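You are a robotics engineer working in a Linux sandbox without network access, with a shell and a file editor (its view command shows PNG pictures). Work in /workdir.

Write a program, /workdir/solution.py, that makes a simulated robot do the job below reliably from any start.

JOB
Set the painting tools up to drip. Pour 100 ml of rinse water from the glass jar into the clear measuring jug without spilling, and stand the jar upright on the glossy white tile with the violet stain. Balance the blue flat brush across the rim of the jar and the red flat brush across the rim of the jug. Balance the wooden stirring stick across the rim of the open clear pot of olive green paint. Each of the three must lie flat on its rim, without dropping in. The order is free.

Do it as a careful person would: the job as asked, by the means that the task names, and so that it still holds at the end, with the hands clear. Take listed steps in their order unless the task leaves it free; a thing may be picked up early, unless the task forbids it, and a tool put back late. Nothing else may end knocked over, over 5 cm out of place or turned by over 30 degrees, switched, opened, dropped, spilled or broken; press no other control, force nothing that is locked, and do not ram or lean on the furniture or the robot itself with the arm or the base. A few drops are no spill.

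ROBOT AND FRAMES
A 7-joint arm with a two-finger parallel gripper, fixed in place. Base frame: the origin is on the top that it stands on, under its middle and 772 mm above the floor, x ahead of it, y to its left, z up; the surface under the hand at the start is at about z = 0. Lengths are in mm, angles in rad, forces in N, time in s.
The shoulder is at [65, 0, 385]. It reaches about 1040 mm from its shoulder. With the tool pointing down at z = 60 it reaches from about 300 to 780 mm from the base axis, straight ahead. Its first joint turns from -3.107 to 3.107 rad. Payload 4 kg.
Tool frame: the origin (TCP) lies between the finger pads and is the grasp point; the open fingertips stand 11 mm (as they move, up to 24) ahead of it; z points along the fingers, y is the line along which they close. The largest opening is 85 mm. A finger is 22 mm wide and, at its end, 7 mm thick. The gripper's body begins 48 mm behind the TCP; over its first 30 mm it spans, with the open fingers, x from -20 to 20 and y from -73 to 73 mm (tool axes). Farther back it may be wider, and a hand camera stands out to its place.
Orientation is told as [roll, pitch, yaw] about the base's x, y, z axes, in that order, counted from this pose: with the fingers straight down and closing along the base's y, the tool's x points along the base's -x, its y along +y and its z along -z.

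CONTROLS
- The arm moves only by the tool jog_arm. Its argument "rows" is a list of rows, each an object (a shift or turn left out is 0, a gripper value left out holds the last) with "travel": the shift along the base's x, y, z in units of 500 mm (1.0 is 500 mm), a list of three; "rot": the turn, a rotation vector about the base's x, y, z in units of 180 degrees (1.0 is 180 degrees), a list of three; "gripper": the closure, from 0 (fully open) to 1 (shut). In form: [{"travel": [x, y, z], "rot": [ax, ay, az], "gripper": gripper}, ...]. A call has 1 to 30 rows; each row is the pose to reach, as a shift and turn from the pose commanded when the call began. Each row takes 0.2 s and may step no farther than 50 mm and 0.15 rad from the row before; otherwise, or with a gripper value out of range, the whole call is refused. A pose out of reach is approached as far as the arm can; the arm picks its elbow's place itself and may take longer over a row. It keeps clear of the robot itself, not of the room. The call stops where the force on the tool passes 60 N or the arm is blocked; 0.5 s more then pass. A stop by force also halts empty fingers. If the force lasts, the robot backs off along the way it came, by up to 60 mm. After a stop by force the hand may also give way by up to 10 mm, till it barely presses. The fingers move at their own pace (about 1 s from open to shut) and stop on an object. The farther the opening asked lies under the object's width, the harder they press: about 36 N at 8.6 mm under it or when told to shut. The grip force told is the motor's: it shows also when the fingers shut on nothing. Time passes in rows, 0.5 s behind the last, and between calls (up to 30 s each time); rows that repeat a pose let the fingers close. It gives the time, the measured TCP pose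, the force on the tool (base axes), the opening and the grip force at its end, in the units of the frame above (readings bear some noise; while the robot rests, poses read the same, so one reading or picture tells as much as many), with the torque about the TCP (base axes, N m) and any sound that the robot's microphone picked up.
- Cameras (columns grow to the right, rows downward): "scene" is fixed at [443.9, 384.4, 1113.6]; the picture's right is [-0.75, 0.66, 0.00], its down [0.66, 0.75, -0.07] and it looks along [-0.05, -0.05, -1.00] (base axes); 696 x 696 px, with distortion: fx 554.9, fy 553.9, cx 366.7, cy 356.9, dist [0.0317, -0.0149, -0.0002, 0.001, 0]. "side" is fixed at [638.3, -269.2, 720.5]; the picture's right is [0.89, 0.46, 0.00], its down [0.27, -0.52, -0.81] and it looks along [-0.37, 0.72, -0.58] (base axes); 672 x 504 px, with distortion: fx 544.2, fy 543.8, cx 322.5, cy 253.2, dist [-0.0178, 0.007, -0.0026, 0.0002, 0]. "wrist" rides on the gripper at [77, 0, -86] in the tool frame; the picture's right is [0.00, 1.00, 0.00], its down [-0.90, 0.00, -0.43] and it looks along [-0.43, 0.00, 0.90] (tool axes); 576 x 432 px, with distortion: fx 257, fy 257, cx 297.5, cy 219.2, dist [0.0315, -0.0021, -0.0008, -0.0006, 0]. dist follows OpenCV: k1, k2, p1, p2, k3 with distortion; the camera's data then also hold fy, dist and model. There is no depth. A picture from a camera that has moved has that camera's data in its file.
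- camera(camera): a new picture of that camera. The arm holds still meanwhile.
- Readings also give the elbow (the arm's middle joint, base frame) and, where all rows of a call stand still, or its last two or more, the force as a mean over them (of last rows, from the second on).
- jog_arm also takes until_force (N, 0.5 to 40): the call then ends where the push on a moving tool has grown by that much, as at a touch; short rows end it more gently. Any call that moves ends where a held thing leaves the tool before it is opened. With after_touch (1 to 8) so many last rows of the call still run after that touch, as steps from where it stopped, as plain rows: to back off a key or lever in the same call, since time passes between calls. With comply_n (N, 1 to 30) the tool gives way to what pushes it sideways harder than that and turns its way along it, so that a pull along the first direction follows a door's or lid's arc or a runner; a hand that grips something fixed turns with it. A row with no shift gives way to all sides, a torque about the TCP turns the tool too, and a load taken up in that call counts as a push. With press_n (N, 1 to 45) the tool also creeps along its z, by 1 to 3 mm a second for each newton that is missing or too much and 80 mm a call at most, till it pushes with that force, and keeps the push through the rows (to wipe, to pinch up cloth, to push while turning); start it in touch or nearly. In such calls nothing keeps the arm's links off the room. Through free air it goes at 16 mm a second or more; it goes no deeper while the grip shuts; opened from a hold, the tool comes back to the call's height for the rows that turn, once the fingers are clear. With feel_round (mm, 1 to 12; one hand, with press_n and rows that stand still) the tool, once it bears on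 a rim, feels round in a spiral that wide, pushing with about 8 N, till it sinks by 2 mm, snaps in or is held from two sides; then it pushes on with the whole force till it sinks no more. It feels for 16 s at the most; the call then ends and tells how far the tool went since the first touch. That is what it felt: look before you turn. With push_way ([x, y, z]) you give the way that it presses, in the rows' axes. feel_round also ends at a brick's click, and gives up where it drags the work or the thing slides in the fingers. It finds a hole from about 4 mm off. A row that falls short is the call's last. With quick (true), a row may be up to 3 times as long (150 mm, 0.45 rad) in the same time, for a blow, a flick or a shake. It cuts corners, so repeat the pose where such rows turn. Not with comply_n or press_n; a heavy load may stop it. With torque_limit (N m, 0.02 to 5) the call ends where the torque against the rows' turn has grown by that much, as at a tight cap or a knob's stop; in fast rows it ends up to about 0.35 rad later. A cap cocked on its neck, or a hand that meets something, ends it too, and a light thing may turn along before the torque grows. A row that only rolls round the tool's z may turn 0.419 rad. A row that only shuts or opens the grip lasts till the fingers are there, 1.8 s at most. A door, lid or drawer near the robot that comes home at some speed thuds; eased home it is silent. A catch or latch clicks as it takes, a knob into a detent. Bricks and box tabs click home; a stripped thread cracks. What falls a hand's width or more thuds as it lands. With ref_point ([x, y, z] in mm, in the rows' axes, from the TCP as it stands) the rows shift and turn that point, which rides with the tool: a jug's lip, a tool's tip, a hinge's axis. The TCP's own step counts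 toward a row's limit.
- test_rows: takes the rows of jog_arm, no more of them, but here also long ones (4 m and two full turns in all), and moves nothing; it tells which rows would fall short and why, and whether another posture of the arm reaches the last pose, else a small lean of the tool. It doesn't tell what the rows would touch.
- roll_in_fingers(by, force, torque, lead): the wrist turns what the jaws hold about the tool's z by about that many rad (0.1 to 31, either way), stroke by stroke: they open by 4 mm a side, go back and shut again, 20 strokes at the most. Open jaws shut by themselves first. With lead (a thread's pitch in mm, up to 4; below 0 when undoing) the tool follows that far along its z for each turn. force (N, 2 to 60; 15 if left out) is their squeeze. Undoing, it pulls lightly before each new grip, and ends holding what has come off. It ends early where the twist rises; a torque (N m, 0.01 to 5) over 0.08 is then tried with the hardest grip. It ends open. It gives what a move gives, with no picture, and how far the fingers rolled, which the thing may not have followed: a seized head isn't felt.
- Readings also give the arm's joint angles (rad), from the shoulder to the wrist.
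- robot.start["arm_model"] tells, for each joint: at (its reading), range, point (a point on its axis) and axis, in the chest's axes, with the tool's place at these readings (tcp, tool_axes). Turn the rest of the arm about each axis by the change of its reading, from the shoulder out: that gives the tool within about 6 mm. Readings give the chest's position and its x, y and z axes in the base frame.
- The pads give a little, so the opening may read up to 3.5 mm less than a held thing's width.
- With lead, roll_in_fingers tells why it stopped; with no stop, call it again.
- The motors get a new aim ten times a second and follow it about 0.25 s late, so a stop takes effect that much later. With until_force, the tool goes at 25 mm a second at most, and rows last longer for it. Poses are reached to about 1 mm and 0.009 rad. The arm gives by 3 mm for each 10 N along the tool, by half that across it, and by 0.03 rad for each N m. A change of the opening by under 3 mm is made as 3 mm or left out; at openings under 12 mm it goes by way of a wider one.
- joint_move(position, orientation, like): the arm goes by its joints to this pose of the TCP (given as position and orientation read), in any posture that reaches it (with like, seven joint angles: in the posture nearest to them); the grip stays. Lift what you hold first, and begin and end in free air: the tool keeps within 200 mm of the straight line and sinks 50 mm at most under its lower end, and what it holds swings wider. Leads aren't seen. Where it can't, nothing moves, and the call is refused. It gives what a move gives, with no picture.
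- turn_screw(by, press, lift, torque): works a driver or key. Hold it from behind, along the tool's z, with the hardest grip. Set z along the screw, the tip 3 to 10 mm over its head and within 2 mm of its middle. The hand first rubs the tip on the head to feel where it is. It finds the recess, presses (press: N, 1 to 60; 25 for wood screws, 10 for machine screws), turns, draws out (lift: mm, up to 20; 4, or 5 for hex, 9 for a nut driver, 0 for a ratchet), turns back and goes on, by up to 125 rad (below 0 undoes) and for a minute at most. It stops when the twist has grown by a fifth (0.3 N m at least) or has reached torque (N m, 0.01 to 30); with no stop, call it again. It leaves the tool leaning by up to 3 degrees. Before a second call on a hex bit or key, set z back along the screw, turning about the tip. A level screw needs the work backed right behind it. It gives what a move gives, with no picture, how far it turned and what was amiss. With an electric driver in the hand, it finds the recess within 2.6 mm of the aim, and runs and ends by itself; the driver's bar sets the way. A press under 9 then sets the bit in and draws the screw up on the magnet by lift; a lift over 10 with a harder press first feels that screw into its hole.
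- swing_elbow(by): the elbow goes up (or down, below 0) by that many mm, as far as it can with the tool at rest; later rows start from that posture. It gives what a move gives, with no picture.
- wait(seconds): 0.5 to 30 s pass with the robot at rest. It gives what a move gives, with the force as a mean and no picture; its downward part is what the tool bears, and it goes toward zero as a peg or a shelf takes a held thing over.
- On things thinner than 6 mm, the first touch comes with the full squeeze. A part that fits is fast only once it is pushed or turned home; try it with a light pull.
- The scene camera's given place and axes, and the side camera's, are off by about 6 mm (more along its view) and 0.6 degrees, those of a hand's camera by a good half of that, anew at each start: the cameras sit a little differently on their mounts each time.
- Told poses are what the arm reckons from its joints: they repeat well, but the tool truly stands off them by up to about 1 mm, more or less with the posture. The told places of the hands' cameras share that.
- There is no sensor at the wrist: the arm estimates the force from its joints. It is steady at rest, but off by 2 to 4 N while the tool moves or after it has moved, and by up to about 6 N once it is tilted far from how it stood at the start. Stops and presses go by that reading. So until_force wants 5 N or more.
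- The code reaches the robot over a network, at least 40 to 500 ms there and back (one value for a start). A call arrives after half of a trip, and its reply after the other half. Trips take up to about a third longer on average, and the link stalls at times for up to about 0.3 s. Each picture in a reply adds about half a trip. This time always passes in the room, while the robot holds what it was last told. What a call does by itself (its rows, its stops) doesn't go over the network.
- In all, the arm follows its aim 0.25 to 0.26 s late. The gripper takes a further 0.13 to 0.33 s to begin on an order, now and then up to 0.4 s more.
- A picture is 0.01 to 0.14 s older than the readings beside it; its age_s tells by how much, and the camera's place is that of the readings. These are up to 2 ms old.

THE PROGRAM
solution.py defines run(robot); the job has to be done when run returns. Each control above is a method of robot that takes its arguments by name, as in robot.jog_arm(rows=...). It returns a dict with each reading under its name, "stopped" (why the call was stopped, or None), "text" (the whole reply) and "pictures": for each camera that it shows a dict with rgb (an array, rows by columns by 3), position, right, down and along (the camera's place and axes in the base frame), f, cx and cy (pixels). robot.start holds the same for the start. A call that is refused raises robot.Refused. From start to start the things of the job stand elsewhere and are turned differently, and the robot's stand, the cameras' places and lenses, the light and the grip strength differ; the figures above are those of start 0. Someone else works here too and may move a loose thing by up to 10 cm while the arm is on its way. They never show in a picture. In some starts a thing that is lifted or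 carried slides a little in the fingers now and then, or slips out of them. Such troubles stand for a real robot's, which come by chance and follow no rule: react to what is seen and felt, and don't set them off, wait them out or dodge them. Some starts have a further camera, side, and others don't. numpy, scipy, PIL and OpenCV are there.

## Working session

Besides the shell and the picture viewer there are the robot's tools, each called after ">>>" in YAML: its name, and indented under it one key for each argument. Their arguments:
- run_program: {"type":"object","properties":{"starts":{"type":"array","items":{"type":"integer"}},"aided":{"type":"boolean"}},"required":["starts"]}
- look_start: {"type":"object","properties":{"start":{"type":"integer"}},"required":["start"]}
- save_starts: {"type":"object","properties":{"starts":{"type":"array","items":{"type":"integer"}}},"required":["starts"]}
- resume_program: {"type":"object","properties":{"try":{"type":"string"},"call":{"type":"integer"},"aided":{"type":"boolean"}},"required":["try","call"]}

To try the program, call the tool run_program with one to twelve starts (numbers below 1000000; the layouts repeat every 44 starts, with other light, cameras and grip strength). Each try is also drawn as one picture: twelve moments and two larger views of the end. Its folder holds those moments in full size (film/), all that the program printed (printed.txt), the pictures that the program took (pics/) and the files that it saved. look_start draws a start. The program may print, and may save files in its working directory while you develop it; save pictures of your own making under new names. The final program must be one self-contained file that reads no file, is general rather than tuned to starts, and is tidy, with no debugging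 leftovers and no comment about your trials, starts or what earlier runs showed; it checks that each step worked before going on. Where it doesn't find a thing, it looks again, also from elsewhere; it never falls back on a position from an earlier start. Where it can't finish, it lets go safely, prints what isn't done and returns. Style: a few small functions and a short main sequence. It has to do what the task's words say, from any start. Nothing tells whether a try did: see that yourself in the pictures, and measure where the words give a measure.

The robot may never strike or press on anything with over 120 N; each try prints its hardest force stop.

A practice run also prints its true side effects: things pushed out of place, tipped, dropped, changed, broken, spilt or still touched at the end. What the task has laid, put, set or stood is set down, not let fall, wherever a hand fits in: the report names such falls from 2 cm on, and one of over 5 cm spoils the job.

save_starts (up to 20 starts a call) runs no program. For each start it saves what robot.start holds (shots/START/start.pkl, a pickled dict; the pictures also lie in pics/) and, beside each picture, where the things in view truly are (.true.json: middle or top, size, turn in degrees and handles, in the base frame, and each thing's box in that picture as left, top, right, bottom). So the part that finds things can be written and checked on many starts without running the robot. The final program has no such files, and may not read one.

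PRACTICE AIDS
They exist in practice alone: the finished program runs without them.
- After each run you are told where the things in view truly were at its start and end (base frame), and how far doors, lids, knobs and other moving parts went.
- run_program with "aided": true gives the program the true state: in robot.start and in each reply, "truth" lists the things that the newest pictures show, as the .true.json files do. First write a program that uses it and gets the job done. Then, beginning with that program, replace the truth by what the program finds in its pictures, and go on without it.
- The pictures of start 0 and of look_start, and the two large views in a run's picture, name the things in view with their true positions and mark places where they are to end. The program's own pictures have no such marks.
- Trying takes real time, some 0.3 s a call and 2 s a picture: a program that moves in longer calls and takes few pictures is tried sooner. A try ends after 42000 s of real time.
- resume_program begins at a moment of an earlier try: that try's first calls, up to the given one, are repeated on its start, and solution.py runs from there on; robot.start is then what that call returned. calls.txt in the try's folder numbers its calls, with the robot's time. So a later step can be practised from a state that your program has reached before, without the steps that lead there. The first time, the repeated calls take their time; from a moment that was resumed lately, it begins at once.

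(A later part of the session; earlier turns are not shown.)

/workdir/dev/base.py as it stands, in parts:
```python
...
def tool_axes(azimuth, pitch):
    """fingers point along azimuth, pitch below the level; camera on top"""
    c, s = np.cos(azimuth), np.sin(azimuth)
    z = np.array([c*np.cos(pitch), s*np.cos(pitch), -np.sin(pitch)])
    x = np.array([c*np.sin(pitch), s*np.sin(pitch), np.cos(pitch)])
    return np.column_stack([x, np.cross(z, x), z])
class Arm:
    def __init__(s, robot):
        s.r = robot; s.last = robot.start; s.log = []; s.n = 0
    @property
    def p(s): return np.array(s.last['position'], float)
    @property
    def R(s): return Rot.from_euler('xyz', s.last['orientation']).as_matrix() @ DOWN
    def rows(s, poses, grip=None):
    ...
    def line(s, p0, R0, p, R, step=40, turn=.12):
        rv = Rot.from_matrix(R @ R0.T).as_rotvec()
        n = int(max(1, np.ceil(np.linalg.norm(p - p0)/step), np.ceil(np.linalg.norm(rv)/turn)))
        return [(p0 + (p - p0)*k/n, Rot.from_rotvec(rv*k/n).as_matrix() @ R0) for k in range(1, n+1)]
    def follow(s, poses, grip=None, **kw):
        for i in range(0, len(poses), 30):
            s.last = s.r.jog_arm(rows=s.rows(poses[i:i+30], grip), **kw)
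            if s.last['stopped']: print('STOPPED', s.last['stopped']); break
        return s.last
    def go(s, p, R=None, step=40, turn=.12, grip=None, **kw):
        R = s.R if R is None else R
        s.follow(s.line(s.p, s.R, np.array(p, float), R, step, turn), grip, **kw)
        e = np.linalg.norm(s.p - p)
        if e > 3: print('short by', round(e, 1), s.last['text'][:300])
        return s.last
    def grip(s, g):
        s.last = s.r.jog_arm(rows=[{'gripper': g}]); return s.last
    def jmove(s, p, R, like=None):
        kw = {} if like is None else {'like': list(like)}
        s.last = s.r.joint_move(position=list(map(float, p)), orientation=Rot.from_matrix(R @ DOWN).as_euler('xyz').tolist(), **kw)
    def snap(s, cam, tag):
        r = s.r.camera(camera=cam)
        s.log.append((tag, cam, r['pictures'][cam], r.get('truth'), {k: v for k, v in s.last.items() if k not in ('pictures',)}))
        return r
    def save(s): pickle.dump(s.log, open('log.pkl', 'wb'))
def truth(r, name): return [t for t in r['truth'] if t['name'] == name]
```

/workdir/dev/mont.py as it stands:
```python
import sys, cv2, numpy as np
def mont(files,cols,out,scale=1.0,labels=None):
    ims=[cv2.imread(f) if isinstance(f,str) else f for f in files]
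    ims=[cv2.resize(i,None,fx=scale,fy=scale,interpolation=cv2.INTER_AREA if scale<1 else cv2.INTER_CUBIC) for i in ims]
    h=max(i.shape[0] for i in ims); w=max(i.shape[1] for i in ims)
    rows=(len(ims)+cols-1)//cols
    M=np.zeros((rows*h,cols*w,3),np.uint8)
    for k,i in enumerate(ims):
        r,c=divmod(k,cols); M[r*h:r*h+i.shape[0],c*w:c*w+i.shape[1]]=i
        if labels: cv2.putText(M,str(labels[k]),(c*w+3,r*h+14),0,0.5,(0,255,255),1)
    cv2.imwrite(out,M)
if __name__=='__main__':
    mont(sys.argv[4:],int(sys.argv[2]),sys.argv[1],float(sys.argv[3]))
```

```bash
cd /workdir; cat dev/base.py > solution.py; cat >> solution.py <<'E'
def run(robot):
    a = Arm(robot); st = robot.start
    Z = np.array([0, 0, 1.])
    def say(tag): 
        l = a.last; print(tag, l['time'], l['position'], l['orientation'], 'F', l['contact_force'], 'gap', l['finger_gap'], l['finger_force'], l['joint angles'], l['stopped'])
    def touch(depth, step=1., f=5):
        a.follow(a.line(a.p, a.R, a.p - depth*Z, a.R, step), until_force=f)
    try:
        spot = np.array([540., 490, 0])
        a.jmove(spot + 250*Z, tool_axes(.8, np.pi/2), [.8, .8, 0, 1.3, 0, 1, 0]); say('jm'); print(a.last['text'])
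        for pitch, g in [(90, .6), (90, .8), (70, .6), (45, .6), (35, .6), (35, .8)]:
            p = np.radians(pitch)
            a.go(spot + 60*Z, tool_axes(.8, p), grip=g)
            a.go(spot + (24*np.sin(p) + 11*np.cos(p) + 6)*Z); say(f'pre {pitch} {g}')
            touch(14); say('touch')
            if pitch == 90 and g == .6: print(a.last['text'])
            a.last = robot.wait(seconds=.5); say('wait')
            a.go(a.p - 2*Z); say('deeper')
            a.go(a.p + 20*Z); say('up')
        a.go(spot + 200*Z)
        # stick
        s = np.array([395., 350, 0]); R = tool_axes(np.radians(133), np.pi/2)
        a.go(s + 250*Z, R, grip=.6); a.go(s + 90*Z); a.snap('wrist', 'stick pre'); a.go(s + 30*Z)
        touch(14); say('touch'); a.go(a.p + 2*Z); say('back')
        a.grip(1); say('closed'); a.snap('wrist', 'stick closed')
        a.go(a.p + 100*Z); say('lifted'); a.snap('wrist', 'stick lifted'); print(truth(a.last, 'stirring stick'))
        a.go([403, 444, 120]); a.snap('wrist', 'stick over')
        a.go([403, 444, 84]); touch(14); say('touch pot'); print(truth(a.last, 'stirring stick'))
        a.grip(.6); a.go(a.p + 100*Z); a.snap('wrist', 'stick done'); print(truth(a.last, 'stirring stick'))
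        a.go(a.p + 100*Z)
        # jar
        jar = np.array([552., 342, 72]); R = tool_axes(np.radians(70), np.radians(45)); f = np.array([np.cos(np.radians(70)), np.sin(np.radians(70)), 0])
        g = jar - 4*f
        a.go(g - 70*R[:, 2] + 150*Z, R, grip=0); a.go(g - 70*R[:, 2]); a.go(g - 70*R[:, 2]); say('pre'); a.snap('wrist', 'jar pre')
        a.go(g, step=10); say('at'); a.snap('wrist', 'jar at'); print(truth(a.last, 'rinse jar'))
        a.grip(1); say('closed'); a.snap('wrist', 'jar closed'); print(truth(a.last, 'rinse jar'))
        a.go(g + 150*Z, step=20); say('lifted'); a.snap('wrist', 'jar lifted');  print(truth(a.last, 'rinse jar')); a.snap('side', 'side')
        a.go(g + 10*Z, step=20); touch(16, 1, 6); say('touch'); a.grip(0); a.go(a.p - 90*R[:, 2], step=15); a.snap('wrist', 'jar done'); print(truth(a.last, 'rinse jar'))
    finally:
        a.save()
E
```

```text
(no output)
```

>>> run_program:
  starts: [34]
  aided: true

```text
start 34: the program ran to its end; ended at 96 s after 72 calls; force stops 0; side effects: stir stick lies in olive pot, not on its rim; picture: runs/006_start34/film.png
truly, at the start (base frame, mm): rinse jar middle [552.0, 342.0, 50.0], turned 107.0 degrees; measuring jug middle [294.0, 248.0, 73.0], turned 53.0 degrees; mixing tile middle [810.0, 626.0, 4.0], turned 140.0 degrees; flat brush middle [499.0, 622.0, 8.0], turned -132.0 degrees; stirring stick middle [395.0, 350.0, 2.0], turned -47.0 degrees; pot of olive paint middle [403.0, 444.0, 27.0], turned -83.0 degrees; flat brush middle [456.0, 651.0, 8.0], turned -137.0 degrees; pouring medium pump middle [57.0, 690.0, 200.0], slid to -0.0 (shut 0.0, open 13.0); pot lid middle [-18.0, 513.0, 50.0], turned 45.0 degrees; pot of pink paint middle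 [-173.0, 342.0, 83.0], turned -7.0 degrees
truly, at the end (base frame, mm): rinse jar middle [552.0, 342.0, 50.0], turned 107.0 degrees; measuring jug middle [289.0, 242.0, 73.0], turned 53.0 degrees; mixing tile middle [810.0, 626.0, 4.0], turned 140.0 degrees; flat brush middle [499.0, 622.0, 8.0], turned -132.0 degrees; stirring stick middle [396.0, 351.0, 2.0], turned -47.0 degrees; pot of olive paint middle [403.0, 444.0, 27.0], turned -83.0 degrees; flat brush middle [456.0, 651.0, 8.0], turned -137.0 degrees; canvas middle [209.0, 400.0, 9.0], turned 42.0 degrees
truly, parts that move: pouring medium pump slides from 0 (shut) to 13 (open) mm: -0 at the start, -0 to -0 on the way, -0 at the end; speed dial turns from 0 (shut) to 120 (open) degrees: 0 at the start, 0 to 0 on the way, 0 at the end
les: [0.572, 0.901, -0.367, 1.717, 0.503, 0.616, 1.089]
elbow: [338.9, 173.0, 647.9]
joints allow a turn about the t
lifted 65.8 [395.3, 349.8, 84.1] [0.002, 0.001, -0.824] F [-0.2, -0.8, 0.1] gap 0.0 21.4 [0.572, 0.901, -0.367, 1.717, 0.503, 0.616, 1.089] stopped in row 2: the held thing left the tool; the commanded pose is now the measured one
[{'name': 'stirring stick', 'centre': [396.0, 351.0, 2.0], 'size': [150.0, 18.0, 3.0], 'yaw': -47.0, 'tilt': 0, 'foot_top_z': [0.0, 3.0]}]
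touch pot 71.5 [403.1, 443.9, 70.1] [0.0, 0.002, -0.824] F [-1.0, -0.4, 0.9] gap 0.0 21.0 [0.703, 1.038, -0.382, 1.412, 0.473, 0.78, 1.065] None
[{'name': 'stirring stick', 'centre': [396.0, 351.0, 2.0], 'size': [150.0, 18.0, 3.0], 'yaw': -47.0, 'tilt': 0, 'foot_top_z': [0.0, 3.0]}]
[{'name': 'stirring stick', 'centre': [396.0, 351.0, 2.0], 'size': [150.0, 18.0, 3.0], 'yaw': -47.0, 'tilt': 0, 'foot_top_z': [0.0, 3.0]}]
pre 80.6 [534.2, 291.1, 121.4] [0.002, 0.784, -1.918] F [-1.7, 0.4, 2.9] gap 85.1 0.1 [-0.335, 1.145, -0.838, 1.965, -0.096, -0.106, 1.346] None
at 82.9 [550.4, 338.7, 71.7] [0.002, 0.782, -1.916] F [-0.6, -0.6, 2.6] gap 85.1 0.1 [-0.199, 1.267, -0.792, 1.845, -0.086, -0.162, 1.335] None
[{'name': 'rinse jar', 'centre': [552.0, 342.0, 50.0], 'size': [80.0, 80.0, 100.0], 'yaw': 107.0, 'tilt': 0, 'foot_top_z': [0.0, 100.0]}]
closed 84.9 [550.8, 338.2, 72.0] [0.0, 0.782, -1.916] F [-1.6, -0.4, 3.3] gap 78.7 25.9 [-0.201, 1.267, -0.792, 1.843, -0.086, -0.159, 1.335] None
[{'name': 'rinse jar', 'centre': [552.0, 342.0, 50.0], 'size': [80.0, 80.0, 100.0], 'yaw': 107.0, 'tilt': 0, 'foot_top_z': [0.0, 100.0]}]
lifted 87.2 [550.4, 338.3, 222.4] [-0.002, 0.782, -1.918] F [-1.6, -0.5, -1.4] gap 78.7 26.2 [-0.218, 0.892, -0.834, 1.862, -0.188, 0.094, 1.18] None
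[{'name': 'rinse jar', 'centre': [552.0, 342.0, 200.0], 'size': [80.0, 80.0, 100.0], 'yaw': 107.0, 'tilt': 0, 'foot_top_z': [150.0, 251.0]}]
STOPPED stopped in row 13: the force on the tool changed by as much as was asked; the commanded pose now lies on the row's line, as far along as the tool got
touch 92.8 [550.6, 338.2, 72.0] [0.0, 0.782, -1.918] F [-1.4, -0.9, 0.7] gap 78.7 25.6 [-0.206, 1.272, -0.803, 1.843, -0.152, -0.161, 1.408] stopped in row 13: the force on the tool changed by as much as was asked; the commanded pose now lies on the row's line, as far along as the tool got
[{'name': 'rinse jar', 'centre': [552.0, 342.0, 50.0], 'size': [80.0, 80.0, 100.0], 'yaw': 107.0, 'tilt': 0, 'foot_top_z': [0.0, 100.0]}]
```

```bash
cd /workdir; cat runs/006_start34/printed.txt | cut -c1-250;  python3 dev/mont.py view/a.png 3 1 $(ls runs/006_start34/pics/*wrist.png | tail -n +2) runs/006_start34/pics/0[1-9]*side.png
```

```text
jm 4.8 [540.1, 489.6, 250.2] [-0.004, -0.004, -2.339] F [1.2, -0.3, -0.2] gap 85.1 0.0 [0.883, 1.094, 0.382, 0.555, -0.342, 1.531, 0.117] None
time: 4.8
position: [540.1, 489.6, 250.2]
orientation: [-0.004, -0.004, -2.339]
contact_force: [1.2, -0.3, -0.2]
torque: [-0.01, 0.15, -0.32]
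finger_gap: 85.1
finger_force: 0.0
joint angles: [0.883, 1.094, 0.382, 0.555, -0.342, 1.531, 0.117]
elbow: [302.9, 286.0, 576.0]
chest position: [0.0, 0.1, 384.8]
chest axes: [[1.0, 0.0, 0.0], [0.0, 1.0, 0.0], [0.0, 0.0, 1.0]]
short by 3.3 time: 7.3
position: [541.6, 491.1, 32.7]
orientation: [0.0, 0.009, -2.341]
contact_force: [0.9, -1.0, 1.2]
torque: [0.32, 0.02, -0.25]
finger_gap: 33.6
finger_force: 0.0
joint angles: [0.894, 1.325, 0.321, 0.749, -0.349, 1.096, 0.152]
elbow: [321.1, 315.2, 485.1]
joints allow a turn about the tool's
pre 90 0.6 7.3 [541.6, 491.1, 32.7] [0.0, 0.009, -2.341] F [0.9, -1.0, 1.2] gap 33.6 0.0 [0.894, 1.325, 0.321, 0.749, -0.349, 1.096, 0.152] None
STOPPED stopped in row 12: the force on the tool changed by as much as was asked; the commanded pose now lies on the row's line, as far along as the tool got
touch 10.2 [540.3, 489.5, 22.6] [0.0, 0.002, -2.341] F [0.4, -0.9, 1.5] gap 33.6 0.2 [0.892, 1.34, 0.318, 0.745, -0.349, 1.091, 0.152] stopped in row 12: the force on the tool changed by as much as was asked; the commanded pose now lies on the row's 
time: 10.2
position: [540.3, 489.5, 22.6]
orientation: [0.0, 0.002, -2.341]
contact_force: [0.4, -0.9, 1.5]
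torque: [0.22, -0.2, -0.09]
finger_gap: 33.6
finger_force: 0.2
joint angles: [0.892, 1.34, 0.318, 0.745, -0.349, 1.091, 0.152]
elbow: [321.9, 315.9, 478.9]
joints allow a turn about the tool's z of: [3.316, -3.316]
chest position: [0.0, 0.1, 384.8]
chest axes: [[1.0, 0.0, 0.0], [0.0, 1.0, 0.0], [0.0, 0.0, 1.0]]
stopped in row 12: the force on the tool changed by as much as was asked; the commanded pose now lies on the row's line, as far along as the tool got
wait 11.3 [540.4, 489.7, 22.6] [0.0, 0.004, -2.341] F [0.6, -0.7, 0.8] gap 33.6 0.1 [0.892, 1.34, 0.318, 0.745, -0.349, 1.089, 0.15] None
deeper 12.1 [540.4, 489.7, 22.5] [0.0, 0.004, -2.339] F [-0.4, -1.8, 3.6] gap 33.6 0.1 [0.892, 1.342, 0.318, 0.744, -0.349, 1.091, 0.152] None
up 13.0 [540.1, 490.0, 40.2] [0.002, 0.004, -2.341] F [0.4, -0.1, 0.0] gap 33.6 0.1 [0.894, 1.311, 0.318, 0.756, -0.342, 1.108, 0.148] None
pre 90 0.8 15.1 [541.3, 490.9, 32.3] [0.004, 0.006, -2.347] F [0.1, 0.7, 1.0] gap 16.5 0.1 [0.892, 1.328, 0.312, 0.742, -0.339, 1.103, 0.136] None
STOPPED stopped in row 10: the force on the tool changed by as much as was asked; the commanded pose now lies on the row's line, as far along as the tool got
touch 17.8 [540.0, 489.4, 23.8] [0.003, 0.0, -2.348] F [1.0, -0.1, -0.3] gap 16.8 0.0 [0.89, 1.34, 0.311, 0.742, -0.337, 1.094, 0.136] stopped in row 10: the force on the tool changed by as much as was asked; the commanded pose now lies on the row's 
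wait 18.9 [540.2, 489.5, 23.8] [0.003, 0.0, -2.348] F [0.9, 0.2, -0.3] gap 16.8 0.0 [0.89, 1.34, 0.311, 0.742, -0.337, 1.094, 0.136] None
deeper 19.6 [540.3, 489.6, 23.8] [0.001, 0.0, -2.348] F [0.2, -1.0, 2.3] gap 16.8 0.0 [0.89, 1.34, 0.309, 0.74, -0.337, 1.096, 0.136] None
up 20.5 [539.5, 489.1, 41.2] [0.003, 0.0, -2.348] F [0.4, 0.1, 0.4] gap 16.5 0.1 [0.892, 1.309, 0.311, 0.754, -0.33, 1.112, 0.134] None
pre 70 0.6 22.8 [541.2, 489.9, 32.4] [0.0, 0.349, -2.34] F [-1.5, -0.4, 0.4] gap 33.6 0.1 [0.946, 1.14, 0.298, 1.33, -0.665, 0.408, 0.511] None
STOPPED stopped in row 12: the force on the tool changed by as much as was asked; the commanded pose now lies on the row's line, as far along as the tool got
touch 25.7 [541.0, 489.9, 24.8] [0.0, 0.347, -2.34] F [-1.4, -0.1, 1.0] gap 33.6 0.4 [0.942, 1.154, 0.29, 1.326, -0.665, 0.398, 0.513] stopped in row 12: the force on the tool changed by as much as was asked; the commanded pose now lies on the row's 
wait 26.8 [541.1, 490.0, 24.8] [0.0, 0.349, -2.341] F [-1.3, 0.0, 0.8] gap 33.6 0.0 [0.942, 1.154, 0.29, 1.326, -0.665, 0.398, 0.513] None
deeper 27.5 [541.2, 490.1, 24.8] [0.0, 0.349, -2.341] F [-2.3, -0.9, 4.0] gap 33.6 0.4 [0.942, 1.154, 0.29, 1.326, -0.665, 0.396, 0.513] None
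up 28.4 [540.7, 489.2, 43.1] [0.0, 0.349, -2.341] F [-0.9, -1.2, 1.5] gap 33.6 0.1 [0.949, 1.119, 0.302, 1.337, -0.653, 0.421, 0.501] None
pre 45 0.6 31.1 [540.1, 489.7, 31.0] [0.003, 0.787, -2.337] F [-1.5, -0.9, 1.4] gap 33.6 0.0 [0.555, 1.21, -0.358, 1.712, -0.291, -0.571, 0.567] None
STOPPED stopped in row 11: the force on the tool changed by as much as was asked; the commanded pose now lies on the row's line, as far along as the tool got
touch 33.9 [540.2, 489.3, 23.6] [0.002, 0.787, -2.337] F [-2.2, -1.2, 2.1] gap 33.6 0.1 [0.553, 1.227, -0.358, 1.705, -0.281, -0.578, 0.564] stopped in row 11: the force on the tool changed by as much as was asked; the commanded pose now lies on the 
wait 35.0 [540.2, 489.4, 23.6] [0.002, 0.787, -2.337] F [-1.9, -1.0, 1.8] gap 33.6 0.1 [0.555, 1.227, -0.358, 1.705, -0.283, -0.578, 0.564] None
deeper 35.8 [540.4, 489.5, 23.5] [0.002, 0.789, -2.337] F [-2.6, -1.9, 4.2] gap 33.6 0.8 [0.553, 1.229, -0.36, 1.705, -0.278, -0.579, 0.562] None
up 36.6 [539.6, 488.6, 40.9] [0.003, 0.785, -2.335] F [-1.3, -0.3, 2.6] gap 33.6 0.1 [0.559, 1.183, -0.353, 1.726, -0.298, -0.557, 0.564] None
pre 35 0.6 38.3 [540.2, 490.0, 28.1] [0.003, 0.962, -2.337] F [-2.8, 1.1, 1.6] gap 33.6 0.1 [0.508, 1.318, -0.405, 1.777, -0.101, -0.878, 0.492] None
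STOPPED stopped in row 11: the force on the tool changed by as much as was asked; the commanded pose now lies on the row's line, as far along as the tool got
touch 41.0 [540.2, 490.1, 21.6] [0.002, 0.96, -2.337] F [-3.3, 0.5, 2.9] gap 33.6 0.0 [0.51, 1.332, -0.401, 1.766, -0.096, -0.878, 0.489] stopped in row 11: the force on the tool changed by as much as was asked; the commanded pose now lies on the row
wait 42.1 [540.2, 490.1, 21.6] [0.003, 0.96, -2.337] F [-3.4, 0.1, 2.5] gap 33.6 0.0 [0.51, 1.332, -0.401, 1.766, -0.096, -0.878, 0.489] None
deeper 42.9 [540.2, 489.8, 21.5] [0.002, 0.963, -2.337] F [-2.8, 0.7, 5.1] gap 33.6 0.1 [0.508, 1.335, -0.401, 1.768, -0.091, -0.883, 0.487] None
up 43.8 [539.2, 489.4, 39.5] [0.004, 0.96, -2.335] F [-2.0, -0.5, 2.5] gap 33.6 0.1 [0.51, 1.288, -0.403, 1.794, -0.113, -0.864, 0.49] None
pre 35 0.8 45.8 [540.0, 490.2, 28.6] [-0.005, 0.965, -2.349] F [-2.2, 1.1, 1.1] gap 16.5 0.1 [0.513, 1.316, -0.398, 1.778, -0.101, -0.88, 0.476] None
STOPPED stopped in row 9: the force on the tool changed by as much as was asked; the commanded pose now lies on the row's line, as far along as the tool got
touch 48.3 [540.5, 490.1, 22.2] [-0.005, 0.962, -2.349] F [-2.3, 0.2, 1.8] gap 16.5 0.0 [0.515, 1.33, -0.394, 1.768, -0.096, -0.881, 0.475] stopped in row 9: the force on the tool changed by as much as was asked; the commanded pose now lies on the ro
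wait 49.4 [540.5, 490.1, 22.2] [-0.005, 0.962, -2.349] F [-2.2, 0.4, 1.8] gap 16.8 0.1 [0.515, 1.33, -0.394, 1.768, -0.096, -0.881, 0.475] None
deeper 50.4 [540.4, 490.4, 22.1] [-0.003, 0.965, -2.347] F [-1.5, 0.4, 4.2] gap 16.8 0.2 [0.517, 1.332, -0.394, 1.768, -0.094, -0.887, 0.473] None
up 51.3 [539.3, 489.4, 39.9] [-0.005, 0.962, -2.349] F [-2.4, 1.3, 0.9] gap 16.5 0.0 [0.515, 1.285, -0.398, 1.796, -0.113, -0.867, 0.475] None
STOPPED stopped in row 12: the force on the tool changed by as much as was asked; the commanded pose now lies on the row's line, as far along as the tool got
touch 62.2 [395.9, 350.0, 22.9] [0.0, 0.002, -0.824] F [0.0, 0.9, 1.4] gap 33.6 0.1 [0.614, 1.019, -0.297, 1.705, 0.545, 0.499, 1.056] stopped in row 12: the force on the tool changed by as much as was asked; the commanded pose now lies on the row's 
back 62.9 [395.8, 349.8, 24.8] [0.0, 0.002, -0.824] F [0.2, -0.3, -0.2] gap 33.6 0.1 [0.614, 1.016, -0.298, 1.709, 0.545, 0.501, 1.056] None
closed 64.7 [396.1, 350.1, 26.5] [0.002, 0.001, -0.824] F [-0.6, -0.7, 4.3] gap 0.0 16.3 [0.613, 1.012, -0.3, 1.707, 0.543, 0.504, 1.058] None
STOPPED stopped in row 2: the held thing left the tool; the commanded pose is now the measured one
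short by 42.4 time: 65.8
position: [395.3, 349.8, 84.1]
orientation: [0.002, 0.001, -0.824]
contact_force: [-0.2, -0.8, 0.1]
torque: [0.14, -0.11, -0.16]
finger_gap: 0.0
finger_force: 21.4
joint angles: [0.572, 0.901, -0.367, 1.717, 0.503, 0.616, 1.089]
elbow: [338.9, 173.0, 647.9]
joints allow a turn about the t
lifted 65.8 [395.3, 349.8, 84.1] [0.002, 0.001, -0.824] F [-0.2, -0.8, 0.1] gap 0.0 21.4 [0.572, 0.901, -0.367, 1.717, 0.503, 0.616, 1.089] stopped in row 2: the held thing left the tool; the commanded pose is now the measured one
[{'name': 'stirring stick', 'centre': [396.0, 351.0, 2.0], 'size': [150.0, 18.0, 3.0], 'yaw': -47.0, 'tilt': 0, 'foot_top_z': [0.0, 3.0]}]
touch pot 71.5 [403.1, 443.9, 70.1] [0.0, 0.002, -0.824] F [-1.0, -0.4, 0.9] gap 0.0 21.0 [0.703, 1.038, -0.382, 1.412, 0.473, 0.78, 1.065] None
[{'name': 'stirring stick', 'centre': [396.0, 351.0, 2.0], 'size': [150.0, 18.0, 3.0], 'yaw': -47.0, 'tilt': 0, 'foot_top_z': [0.0, 3.0]}]
[{'name': 'stirring stick', 'centre': [396.0, 351.0, 2.0], 'size': [150.0, 18.0, 3.0], 'yaw': -47.0, 'tilt': 0, 'foot_top_z': [0.0, 3.0]}]
pre 80.6 [534.2, 291.1, 121.4] [0.002, 0.784, -1.918] F [-1.7, 0.4, 2.9] gap 85.1 0.1 [-0.335, 1.145, -0.838, 1.965, -0.096, -0.106, 1.346] None
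at 82.9 [550.4, 338.7, 71.7] [0.002, 0.782, -1.916] F [-0.6, -0.6, 2.6] gap 85.1 0.1 [-0.199, 1.267, -0.792, 1.845, -0.086, -0.162, 1.335] None
[{'name': 'rinse jar', 'centre': [552.0, 342.0, 50.0], 'size': [80.0, 80.0, 100.0], 'yaw': 107.0, 'tilt': 0, 'foot_top_z': [0.0, 100.0]}]
closed 84.9 [550.8, 338.2, 72.0] [0.0, 0.782, -1.916] F [-1.6, -0.4, 3.3] gap 78.7 25.9 [-0.201, 1.267, -0.792, 1.843, -0.086, -0.159, 1.335] None
[{'name': 'rinse jar', 'centre': [552.0, 342.0, 50.0], 'size': [80.0, 80.0, 100.0], 'yaw': 107.0, 'tilt': 0, 'foot_top_z': [0.0, 100.0]}]
lifted 87.2 [550.4, 338.3, 222.4] [-0.002, 0.782, -1.918] F [-1.6, -0.5, -1.4] gap 78.7 26.2 [-0.218, 0.892, -0.834, 1.862, -0.188, 0.094, 1.18] None
[{'name': 'rinse jar', 'centre': [552.0, 342.0, 200.0], 'size': [80.0, 80.0, 100.0], 'yaw': 107.0, 'tilt': 0, 'foot_top_z': [150.0, 251.0]}]
STOPPED stopped in row 13: the force on the tool changed by as much as was asked; the commanded pose now lies on the row's line, as far along as the tool got
touch 92.8 [550.6, 338.2, 72.0] [0.0, 0.782, -1.918] F [-1.4, -0.9, 0.7] gap 78.7 25.6 [-0.206, 1.272, -0.803, 1.843, -0.152, -0.161, 1.408] stopped in row 13: the force on the tool changed by as much as was asked; the commanded pose now lies on the 
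[{'name': 'rinse jar', 'centre': [552.0, 342.0, 50.0], 'size': [80.0, 80.0, 100.0], 'yaw': 107.0, 'tilt': 0, 'foot_top_z': [0.0, 100.0]}]
```

View /workdir/view/a.png

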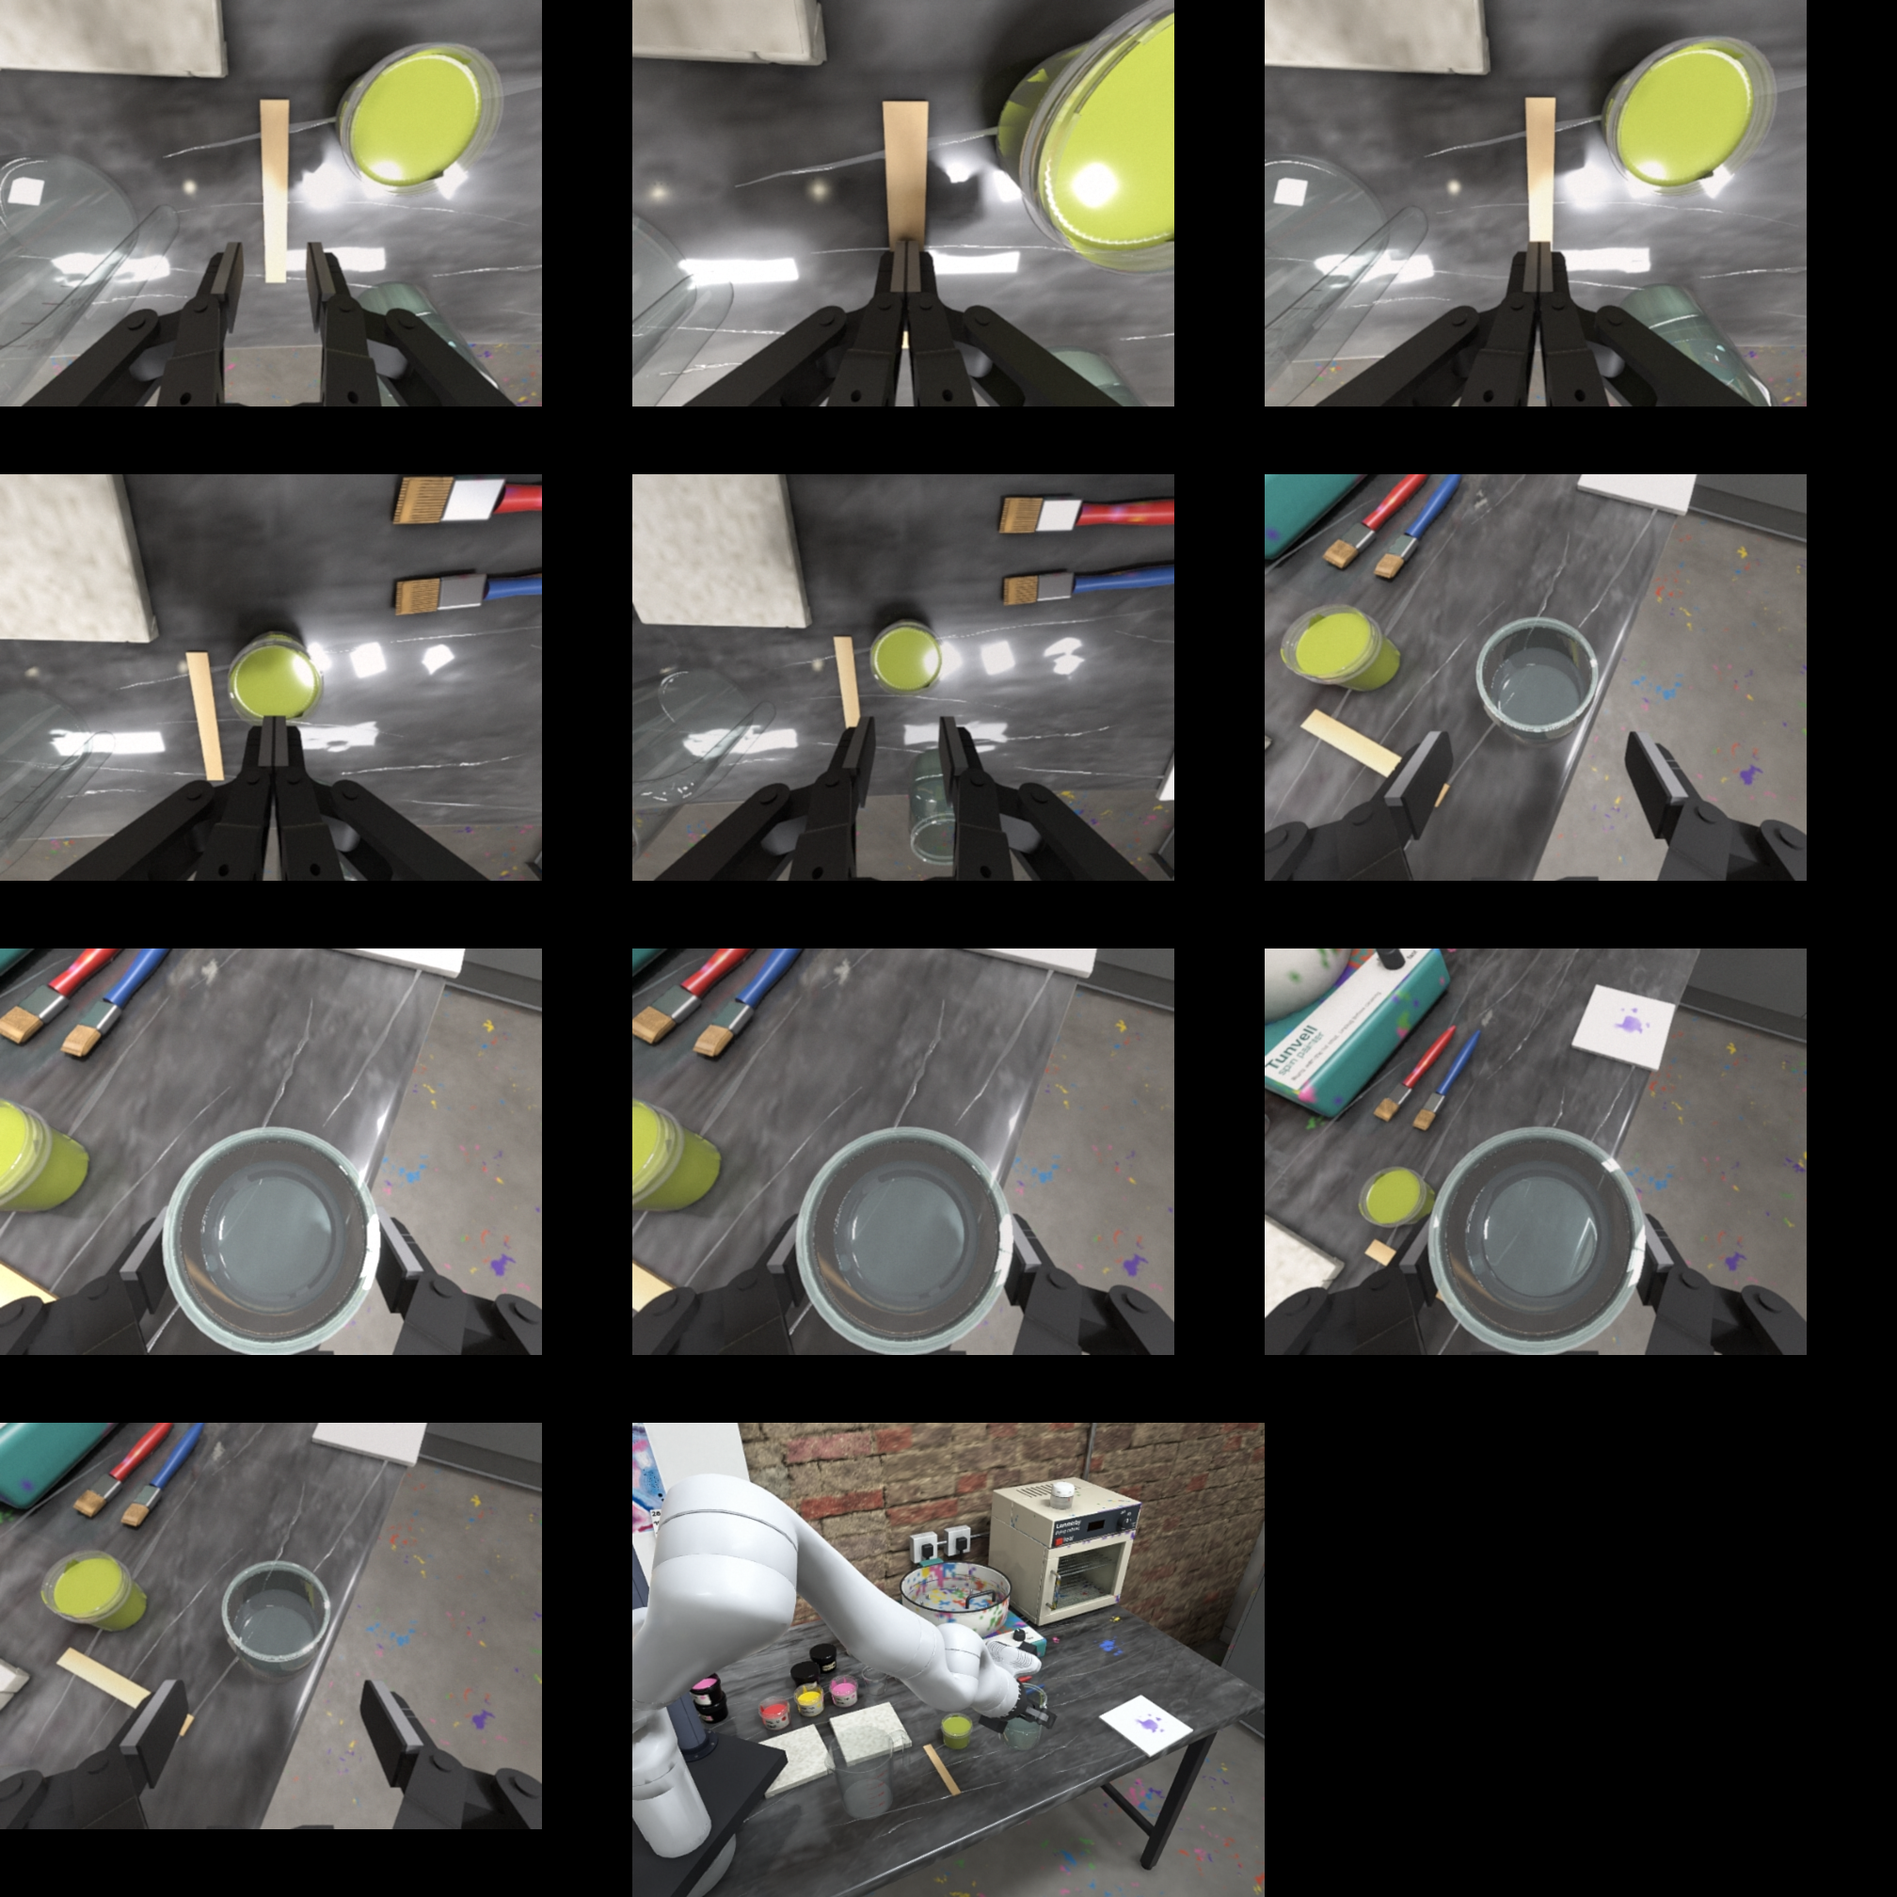

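```bash
cd /workdir; python3 - <<'E'
s=open('dev/base.py').read()
s=s.replace("s.r = robot; s.last = robot.start; s.log = []; s.n = 0","s.r = robot; s.last = robot.start; s.log = []; s.n = 0; s.p, s.R = s.mp, s.mR")
s=s.replace("def p(s)","def mp(s)").replace("def R(s)","def mR(s)")
s=s.replace("""            if s.last['stopped']: print('STOPPED', s.last['stopped']); break
""","""            s.p, s.R = poses[i:i+30][-1]
            if s.last['stopped'] or 'out of reach' in s.last['text']:
                s.p, s.R = s.mp, s.mR
                if 'as was asked' not in str(s.last['stopped']): print('STOPPED', s.last['stopped'])
                break
""")
s=s.replace("""        e = np.linalg.norm(s.p - p)
        if e > 3: print('short by', round(e, 1), s.last['text'][:300])
""","")
s=s.replace(".as_euler('xyz').tolist(), **kw)",".as_euler('xyz').tolist(), **kw)\n        s.p, s.R = np.array(p, float), R")
open('dev/base.py','w').write(s)
E
cat dev/base.py > solution.py; cat >> solution.py <<'E'
def run(robot):
    a = Arm(robot); st = robot.start
    Z = np.array([0, 0, 1.])
    def say(tag): 
        l = a.last; t = truth(l, 'stirring stick')[0]; print(tag, l['position'], 'F', l['contact_force'], 'gap', l['finger_gap'], l['finger_force'], t['centre'], t['tilt'], t['yaw'], str(l['stopped'])[:40])
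    def touch(depth, step=1., f=5):
        a.follow(a.line(a.p, a.R, a.p - depth*Z, a.R, step), until_force=f)
    try:
        s = np.array([233., 530, 0]); az = np.radians(-45)
        a.jmove(s + 250*Z, tool_axes(az, np.pi/2))
        for pitch, dz, g in [(90, 0, .82), (90, 0, 1), (90, -1.5, .82), (90, -1.5, 1), (90, 1, .82), (90, 1.5, .82), (70, 0, .82), (70, -1.5, 1), (70, 1, .82), (50, 0, .82), (50, -1.5, 1), (50, 1, .82)]:
            t = truth(a.last if 'truth' in a.last else st, 'stirring stick')[0]; s = np.array([*t['centre'][:2], 0]); az = np.radians((t['yaw'] + 135) % 180 - 135)
            p = np.radians(pitch); R = tool_axes(az, p)
            off = (23*np.cos(p) - 10.5*np.sin(p)*(pitch < 90))*np.array([np.cos(az), np.sin(az), 0])
            a.go(s - off + 60*Z, R, grip=.6)
            a.go(s - off + (23*np.sin(p) + 10.5*np.cos(p) + 5)*Z)
            print('---', pitch, dz, g)
            touch(12); say('touch'); z0 = a.p.copy()
            a.go(a.p + dz*Z)
            a.grip(g); say('closed')
            a.go(z0 + 40*Z, step=8); a.go(a.p + [30, 0, 0]); a.go(a.p - [30, 0, 0]); say('lifted')
            a.go(z0 + 2*Z, step=10); a.grip(.6); a.go(z0 + 40*Z)
    finally:
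        a.save()
E
```

```text
(no output)
```

>>> run_program:
  starts: [0]
  aided: true

```text
start 0: the program ran to its end; ended at 205 s after 133 calls; force stops 0; side effects: stir stick lies in olive pot, not on its rim; picture: runs/007_start0/film.png
truly, at the start (base frame, mm): rinse jar middle [416.0, 339.0, 50.0], turned -91.0 degrees; measuring jug middle [324.0, 213.0, 73.0], turned -36.0 degrees; mixing tile middle [659.0, 570.0, 4.0], turned 91.0 degrees; flat brush middle [429.0, 622.0, 8.0], turned -132.0 degrees; stirring stick middle [233.0, 530.0, 2.0], turned 135.0 degrees; pot of olive paint middle [485.0, 526.0, 27.0], turned -134.0 degrees; flat brush middle [385.0, 651.0, 8.0], turned -137.0 degrees; pouring medium pump middle [-14.0, 690.0, 200.0], slid to -0.0 (shut 0.0, open 13.0); pot of pink paint middle [28.0, 495.0, 27.0], turned 37.0 degrees; pot lid middle [-88.0, 513.0, 50.0], turned 45.0 degrees; pot of yellow paint middle [-35.0, 438.0, 27.0], turned 37.0 degrees; mixing cup middle [85.0, 559.0, 27.0], turned 45.0 degrees; canvas middle [138.0, 399.0, 9.0], turned 42.0 degrees; pot lid middle [-85.0, 601.0, 50.0], turned 55.0 degrees; pot of white paint middle [-88.0, 513.0, 27.0], turned 45.0 degrees; pot of red paint middle [-88.0, 371.0, 27.0], turned 37.0 degrees
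truly, at the end (base frame, mm): rinse jar middle [416.0, 339.0, 50.0], turned -91.0 degrees; measuring jug middle [324.0, 213.0, 73.0], turned -36.0 degrees; mixing tile middle [659.0, 570.0, 4.0], turned 91.0 degrees; flat brush middle [429.0, 622.0, 8.0], turned -132.0 degrees; stirring stick middle [236.0, 527.0, 2.0], turned 135.0 degrees; pot of olive paint middle [485.0, 526.0, 27.0], turned -134.0 degrees; flat brush middle [385.0, 651.0, 8.0], turned -137.0 degrees; mixing cup middle [134.0, 629.0, 27.0], turned 45.0 degrees; mixing cup middle [85.0, 559.0, 27.0], turned 45.0 degrees; canvas middle [138.0, 399.0, 9.0], turned 42.0 degrees; pot of pink paint middle [28.0, 495.0, 27.0], turned 37.0 degrees; pot of yellow paint middle [-35.0, 438.0, 27.0], turned 37.0 degrees; pouring medium bottle middle [-18.0, 711.0, 82.0], turned 10.0 degrees; pouring medium pump middle [-14.0, 690.0, 200.0], slid to -0.0 (shut 0.0, open 13.0); speed dial middle [404.0, 800.0, 81.0], turned to 0.0 degrees (shut 0.0, open 120.0); pot lid middle [-88.0, 513.0, 50.0], turned 45.0 degrees
truly, parts that move: pouring medium pump slides from 0 (shut) to 13 (open) mm: -0 at the start, -0 to -0 on the way, -0 at the end; spin painter lid turns from 0 (shut) to 98 (open) degrees: -0 at the start, -0 to -0 on the way, -0 at the end; speed dial turns from 0 (shut) to 120 (open) degrees: 0 at the start, 0 to 0 on the way, 0 at the end
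tool 
closed [234.2, 528.0, 24.4] F [0.6, 1.2, -1.4] gap 17.9 17.8 [234.0, 529.0, 2.0] 0 135.0 None
lifted [233.2, 527.5, 63.1] F [-0.5, 0.1, -0.6] gap 17.9 16.8 [233.0, 528.0, 40.0] 0 135.0 None
--- 90 1.5 0.82
touch [233.5, 528.0, 23.6] F [1.6, 0.5, 0.0] gap 34.3 0.3 [234.0, 528.0, 2.0] 0 135.0 stopped in row 8: the force on the tool 
closed [233.6, 528.0, 24.7] F [0.6, 0.8, -0.3] gap 17.9 20.9 [234.0, 528.0, 2.0] 0 135.0 None
lifted [234.2, 527.4, 63.1] F [0.5, 0.8, -0.8] gap 17.9 20.9 [235.0, 527.0, 40.0] 0 135.0 None
--- 70 0 0.82
touch [236.8, 526.7, 25.9] F [1.0, -0.2, 0.4] gap 34.3 0.5 [235.0, 528.0, 2.0] 0 135.0 stopped in row 9: the force on the tool 
closed [236.5, 526.3, 26.6] F [1.0, -0.7, 2.4] gap 17.9 20.6 [235.0, 528.0, 2.0] 0 135.0 None
lifted [235.7, 526.5, 65.4] F [1.0, 1.3, 0.2] gap 17.9 20.9 [235.0, 528.0, 40.0] 0 135.0 None
--- 70 -1.5 1
touch [237.3, 526.4, 25.6] F [0.1, 0.1, 1.9] gap 34.1 0.4 [236.0, 528.0, 2.0] 0 135.0 stopped in row 8: the force on the tool 
closed [236.6, 527.0, 26.7] F [0.3, 0.0, 6.1] gap 17.9 36.2 [236.0, 528.0, 2.0] 0 135.0 None
lifted [238.1, 525.9, 65.6] F [0.7, -0.4, 0.4] gap 17.9 36.1 [237.0, 527.0, 40.0] 0 135.0 None
--- 70 1 0.82
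touch [237.2, 525.4, 25.6] F [1.1, 0.2, 0.7] gap 33.5 0.0 [236.0, 527.0, 2.0] 0 135.0 stopped in row 8: the force on the tool 
closed [237.0, 525.6, 26.6] F [0.8, 0.5, 0.0] gap 17.9 17.4 [236.0, 527.0, 2.0] 0 135.0 None
lifted [237.9, 525.0, 65.5] F [2.4, -0.4, -0.6] gap 17.9 17.0 [237.0, 527.0, 40.0] 0 135.0 None
--- 50 0 0.82
touch [230.4, 532.3, 30.3] F [-0.1, -1.6, 1.6] gap 34.1 0.0 [236.0, 527.0, 2.0] 0 135.0 stopped in row 4: the force on the tool 
closed [230.9, 531.8, 30.7] F [-0.5, 0.3, 2.8] gap 15.1 0.7 [236.0, 527.0, 2.0] 0 135.0 None
lifted [230.7, 531.3, 70.6] F [1.9, -0.4, -0.5] gap 15.1 0.1 [236.0, 527.0, 2.0] 0 135.0 None
--- 50 -1.5 1
touch [230.7, 531.9, 32.4] F [-0.3, -3.2, 2.6] gap 34.1 0.0 [236.0, 527.0, 2.0] 0 135.0 stopped in row 4: the force on the tool 
closed [230.3, 532.9, 32.5] F [0.9, 0.0, 4.9] gap 0.0 27.6 [236.0, 527.0, 2.0] 0 135.0 None
lifted [232.7, 530.6, 71.6] F [0.5, 0.5, -0.5] gap 0.0 27.6 [236.0, 527.0, 2.0] 0 135.0 None
--- 50 1 0.82
touch [231.0, 531.4, 31.1] F [0.4, 0.8, 0.2] gap 34.1 0.1 [236.0, 527.0, 2.0] 0 135.0 stopped in row 4: the force on the tool 
closed [231.7, 530.9, 32.1] F [0.6, 0.8, 0.0] gap 14.8 0.0 [236.0, 527.0, 2.0] 0 135.0 None
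lifted [231.4, 531.0, 71.2] F [1.6, 0.1, 0.4] gap 14.8 0.1 [236.0, 527.0, 2.0] 0 135.0 None
```

```bash
cd /workdir; cat runs/007_start0/printed.txt | cut -c1-200
```

```text
--- 90 0 0.82
touch [233.3, 530.3, 23.4] F [0.1, 1.8, 1.3] gap 34.3 0.1 [233.0, 530.0, 2.0] 0 135.0 stopped in row 8: the force on the tool 
closed [233.1, 530.3, 24.5] F [0.2, 2.0, 2.7] gap 17.9 17.0 [234.0, 530.0, 2.0] 0 135.0 None
lifted [233.6, 529.1, 63.6] F [1.9, 2.0, -0.4] gap 17.9 17.1 [234.0, 529.0, 41.0] 0 135.0 None
--- 90 0 1
touch [232.6, 530.2, 23.4] F [-0.6, 0.3, -0.5] gap 34.3 0.1 [233.0, 530.0, 2.0] 0 135.0 stopped in row 8: the force on the tool 
closed [232.8, 530.5, 24.4] F [-0.2, 0.3, 2.0] gap 17.9 35.5 [234.0, 530.0, 2.0] 0 135.0 None
lifted [233.1, 530.0, 63.0] F [1.0, -0.4, -0.7] gap 17.9 36.0 [234.0, 529.0, 40.0] 0 135.0 None
--- 90 -1.5 0.82
touch [233.4, 528.5, 23.4] F [0.7, 0.9, 0.6] gap 34.1 0.4 [233.0, 529.0, 2.0] 0 135.0 stopped in row 9: the force on the tool 
closed [233.4, 529.2, 24.4] F [1.8, 0.4, 5.6] gap 17.9 20.4 [233.0, 530.0, 2.0] 0 135.0 None
lifted [232.8, 528.5, 63.1] F [-0.3, 1.2, -0.6] gap 17.9 20.3 [233.0, 529.0, 40.0] 0 135.0 None
--- 90 -1.5 1
touch [233.0, 529.4, 23.4] F [0.0, 0.4, 0.8] gap 34.1 0.0 [233.0, 529.0, 2.0] 0 135.0 stopped in row 9: the force on the tool 
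closed [232.3, 529.5, 24.4] F [-0.7, -1.1, 5.6] gap 17.9 35.6 [233.0, 529.0, 2.0] 0 135.0 None
lifted [232.3, 529.5, 63.2] F [0.3, 0.3, 0.2] gap 17.9 35.7 [233.0, 529.0, 41.0] 0 135.0 None
--- 90 1 0.82
touch [234.0, 528.0, 23.3] F [0.1, 0.3, -1.2] gap 34.1 0.0 [234.0, 528.0, 2.0] 0 135.0 stopped in row 8: the force on the tool 
closed [234.2, 528.0, 24.4] F [0.6, 1.2, -1.4] gap 17.9 17.8 [234.0, 529.0, 2.0] 0 135.0 None
lifted [233.2, 527.5, 63.1] F [-0.5, 0.1, -0.6] gap 17.9 16.8 [233.0, 528.0, 40.0] 0 135.0 None
--- 90 1.5 0.82
touch [233.5, 528.0, 23.6] F [1.6, 0.5, 0.0] gap 34.3 0.3 [234.0, 528.0, 2.0] 0 135.0 stopped in row 8: the force on the tool 
closed [233.6, 528.0, 24.7] F [0.6, 0.8, -0.3] gap 17.9 20.9 [234.0, 528.0, 2.0] 0 135.0 None
lifted [234.2, 527.4, 63.1] F [0.5, 0.8, -0.8] gap 17.9 20.9 [235.0, 527.0, 40.0] 0 135.0 None
--- 70 0 0.82
touch [236.8, 526.7, 25.9] F [1.0, -0.2, 0.4] gap 34.3 0.5 [235.0, 528.0, 2.0] 0 135.0 stopped in row 9: the force on the tool 
closed [236.5, 526.3, 26.6] F [1.0, -0.7, 2.4] gap 17.9 20.6 [235.0, 528.0, 2.0] 0 135.0 None
lifted [235.7, 526.5, 65.4] F [1.0, 1.3, 0.2] gap 17.9 20.9 [235.0, 528.0, 40.0] 0 135.0 None
--- 70 -1.5 1
touch [237.3, 526.4, 25.6] F [0.1, 0.1, 1.9] gap 34.1 0.4 [236.0, 528.0, 2.0] 0 135.0 stopped in row 8: the force on the tool 
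closed [236.6, 527.0, 26.7] F [0.3, 0.0, 6.1] gap 17.9 36.2 [236.0, 528.0, 2.0] 0 135.0 None
lifted [238.1, 525.9, 65.6] F [0.7, -0.4, 0.4] gap 17.9 36.1 [237.0, 527.0, 40.0] 0 135.0 None
--- 70 1 0.82
touch [237.2, 525.4, 25.6] F [1.1, 0.2, 0.7] gap 33.5 0.0 [236.0, 527.0, 2.0] 0 135.0 stopped in row 8: the force on the tool 
closed [237.0, 525.6, 26.6] F [0.8, 0.5, 0.0] gap 17.9 17.4 [236.0, 527.0, 2.0] 0 135.0 None
lifted [237.9, 525.0, 65.5] F [2.4, -0.4, -0.6] gap 17.9 17.0 [237.0, 527.0, 40.0] 0 135.0 None
--- 50 0 0.82
touch [230.4, 532.3, 30.3] F [-0.1, -1.6, 1.6] gap 34.1 0.0 [236.0, 527.0, 2.0] 0 135.0 stopped in row 4: the force on the tool 
closed [230.9, 531.8, 30.7] F [-0.5, 0.3, 2.8] gap 15.1 0.7 [236.0, 527.0, 2.0] 0 135.0 None
lifted [230.7, 531.3, 70.6] F [1.9, -0.4, -0.5] gap 15.1 0.1 [236.0, 527.0, 2.0] 0 135.0 None
--- 50 -1.5 1
touch [230.7, 531.9, 32.4] F [-0.3, -3.2, 2.6] gap 34.1 0.0 [236.0, 527.0, 2.0] 0 135.0 stopped in row 4: the force on the tool 
closed [230.3, 532.9, 32.5] F [0.9, 0.0, 4.9] gap 0.0 27.6 [236.0, 527.0, 2.0] 0 135.0 None
lifted [232.7, 530.6, 71.6] F [0.5, 0.5, -0.5] gap 0.0 27.6 [236.0, 527.0, 2.0] 0 135.0 None
--- 50 1 0.82
touch [231.0, 531.4, 31.1] F [0.4, 0.8, 0.2] gap 34.1 0.1 [236.0, 527.0, 2.0] 0 135.0 stopped in row 4: the force on the tool 
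closed [231.7, 530.9, 32.1] F [0.6, 0.8, 0.0] gap 14.8 0.0 [236.0, 527.0, 2.0] 0 135.0 None
lifted [231.4, 531.0, 71.2] F [1.6, 0.1, 0.4] gap 14.8 0.1 [236.0, 527.0, 2.0] 0 135.0 None
```

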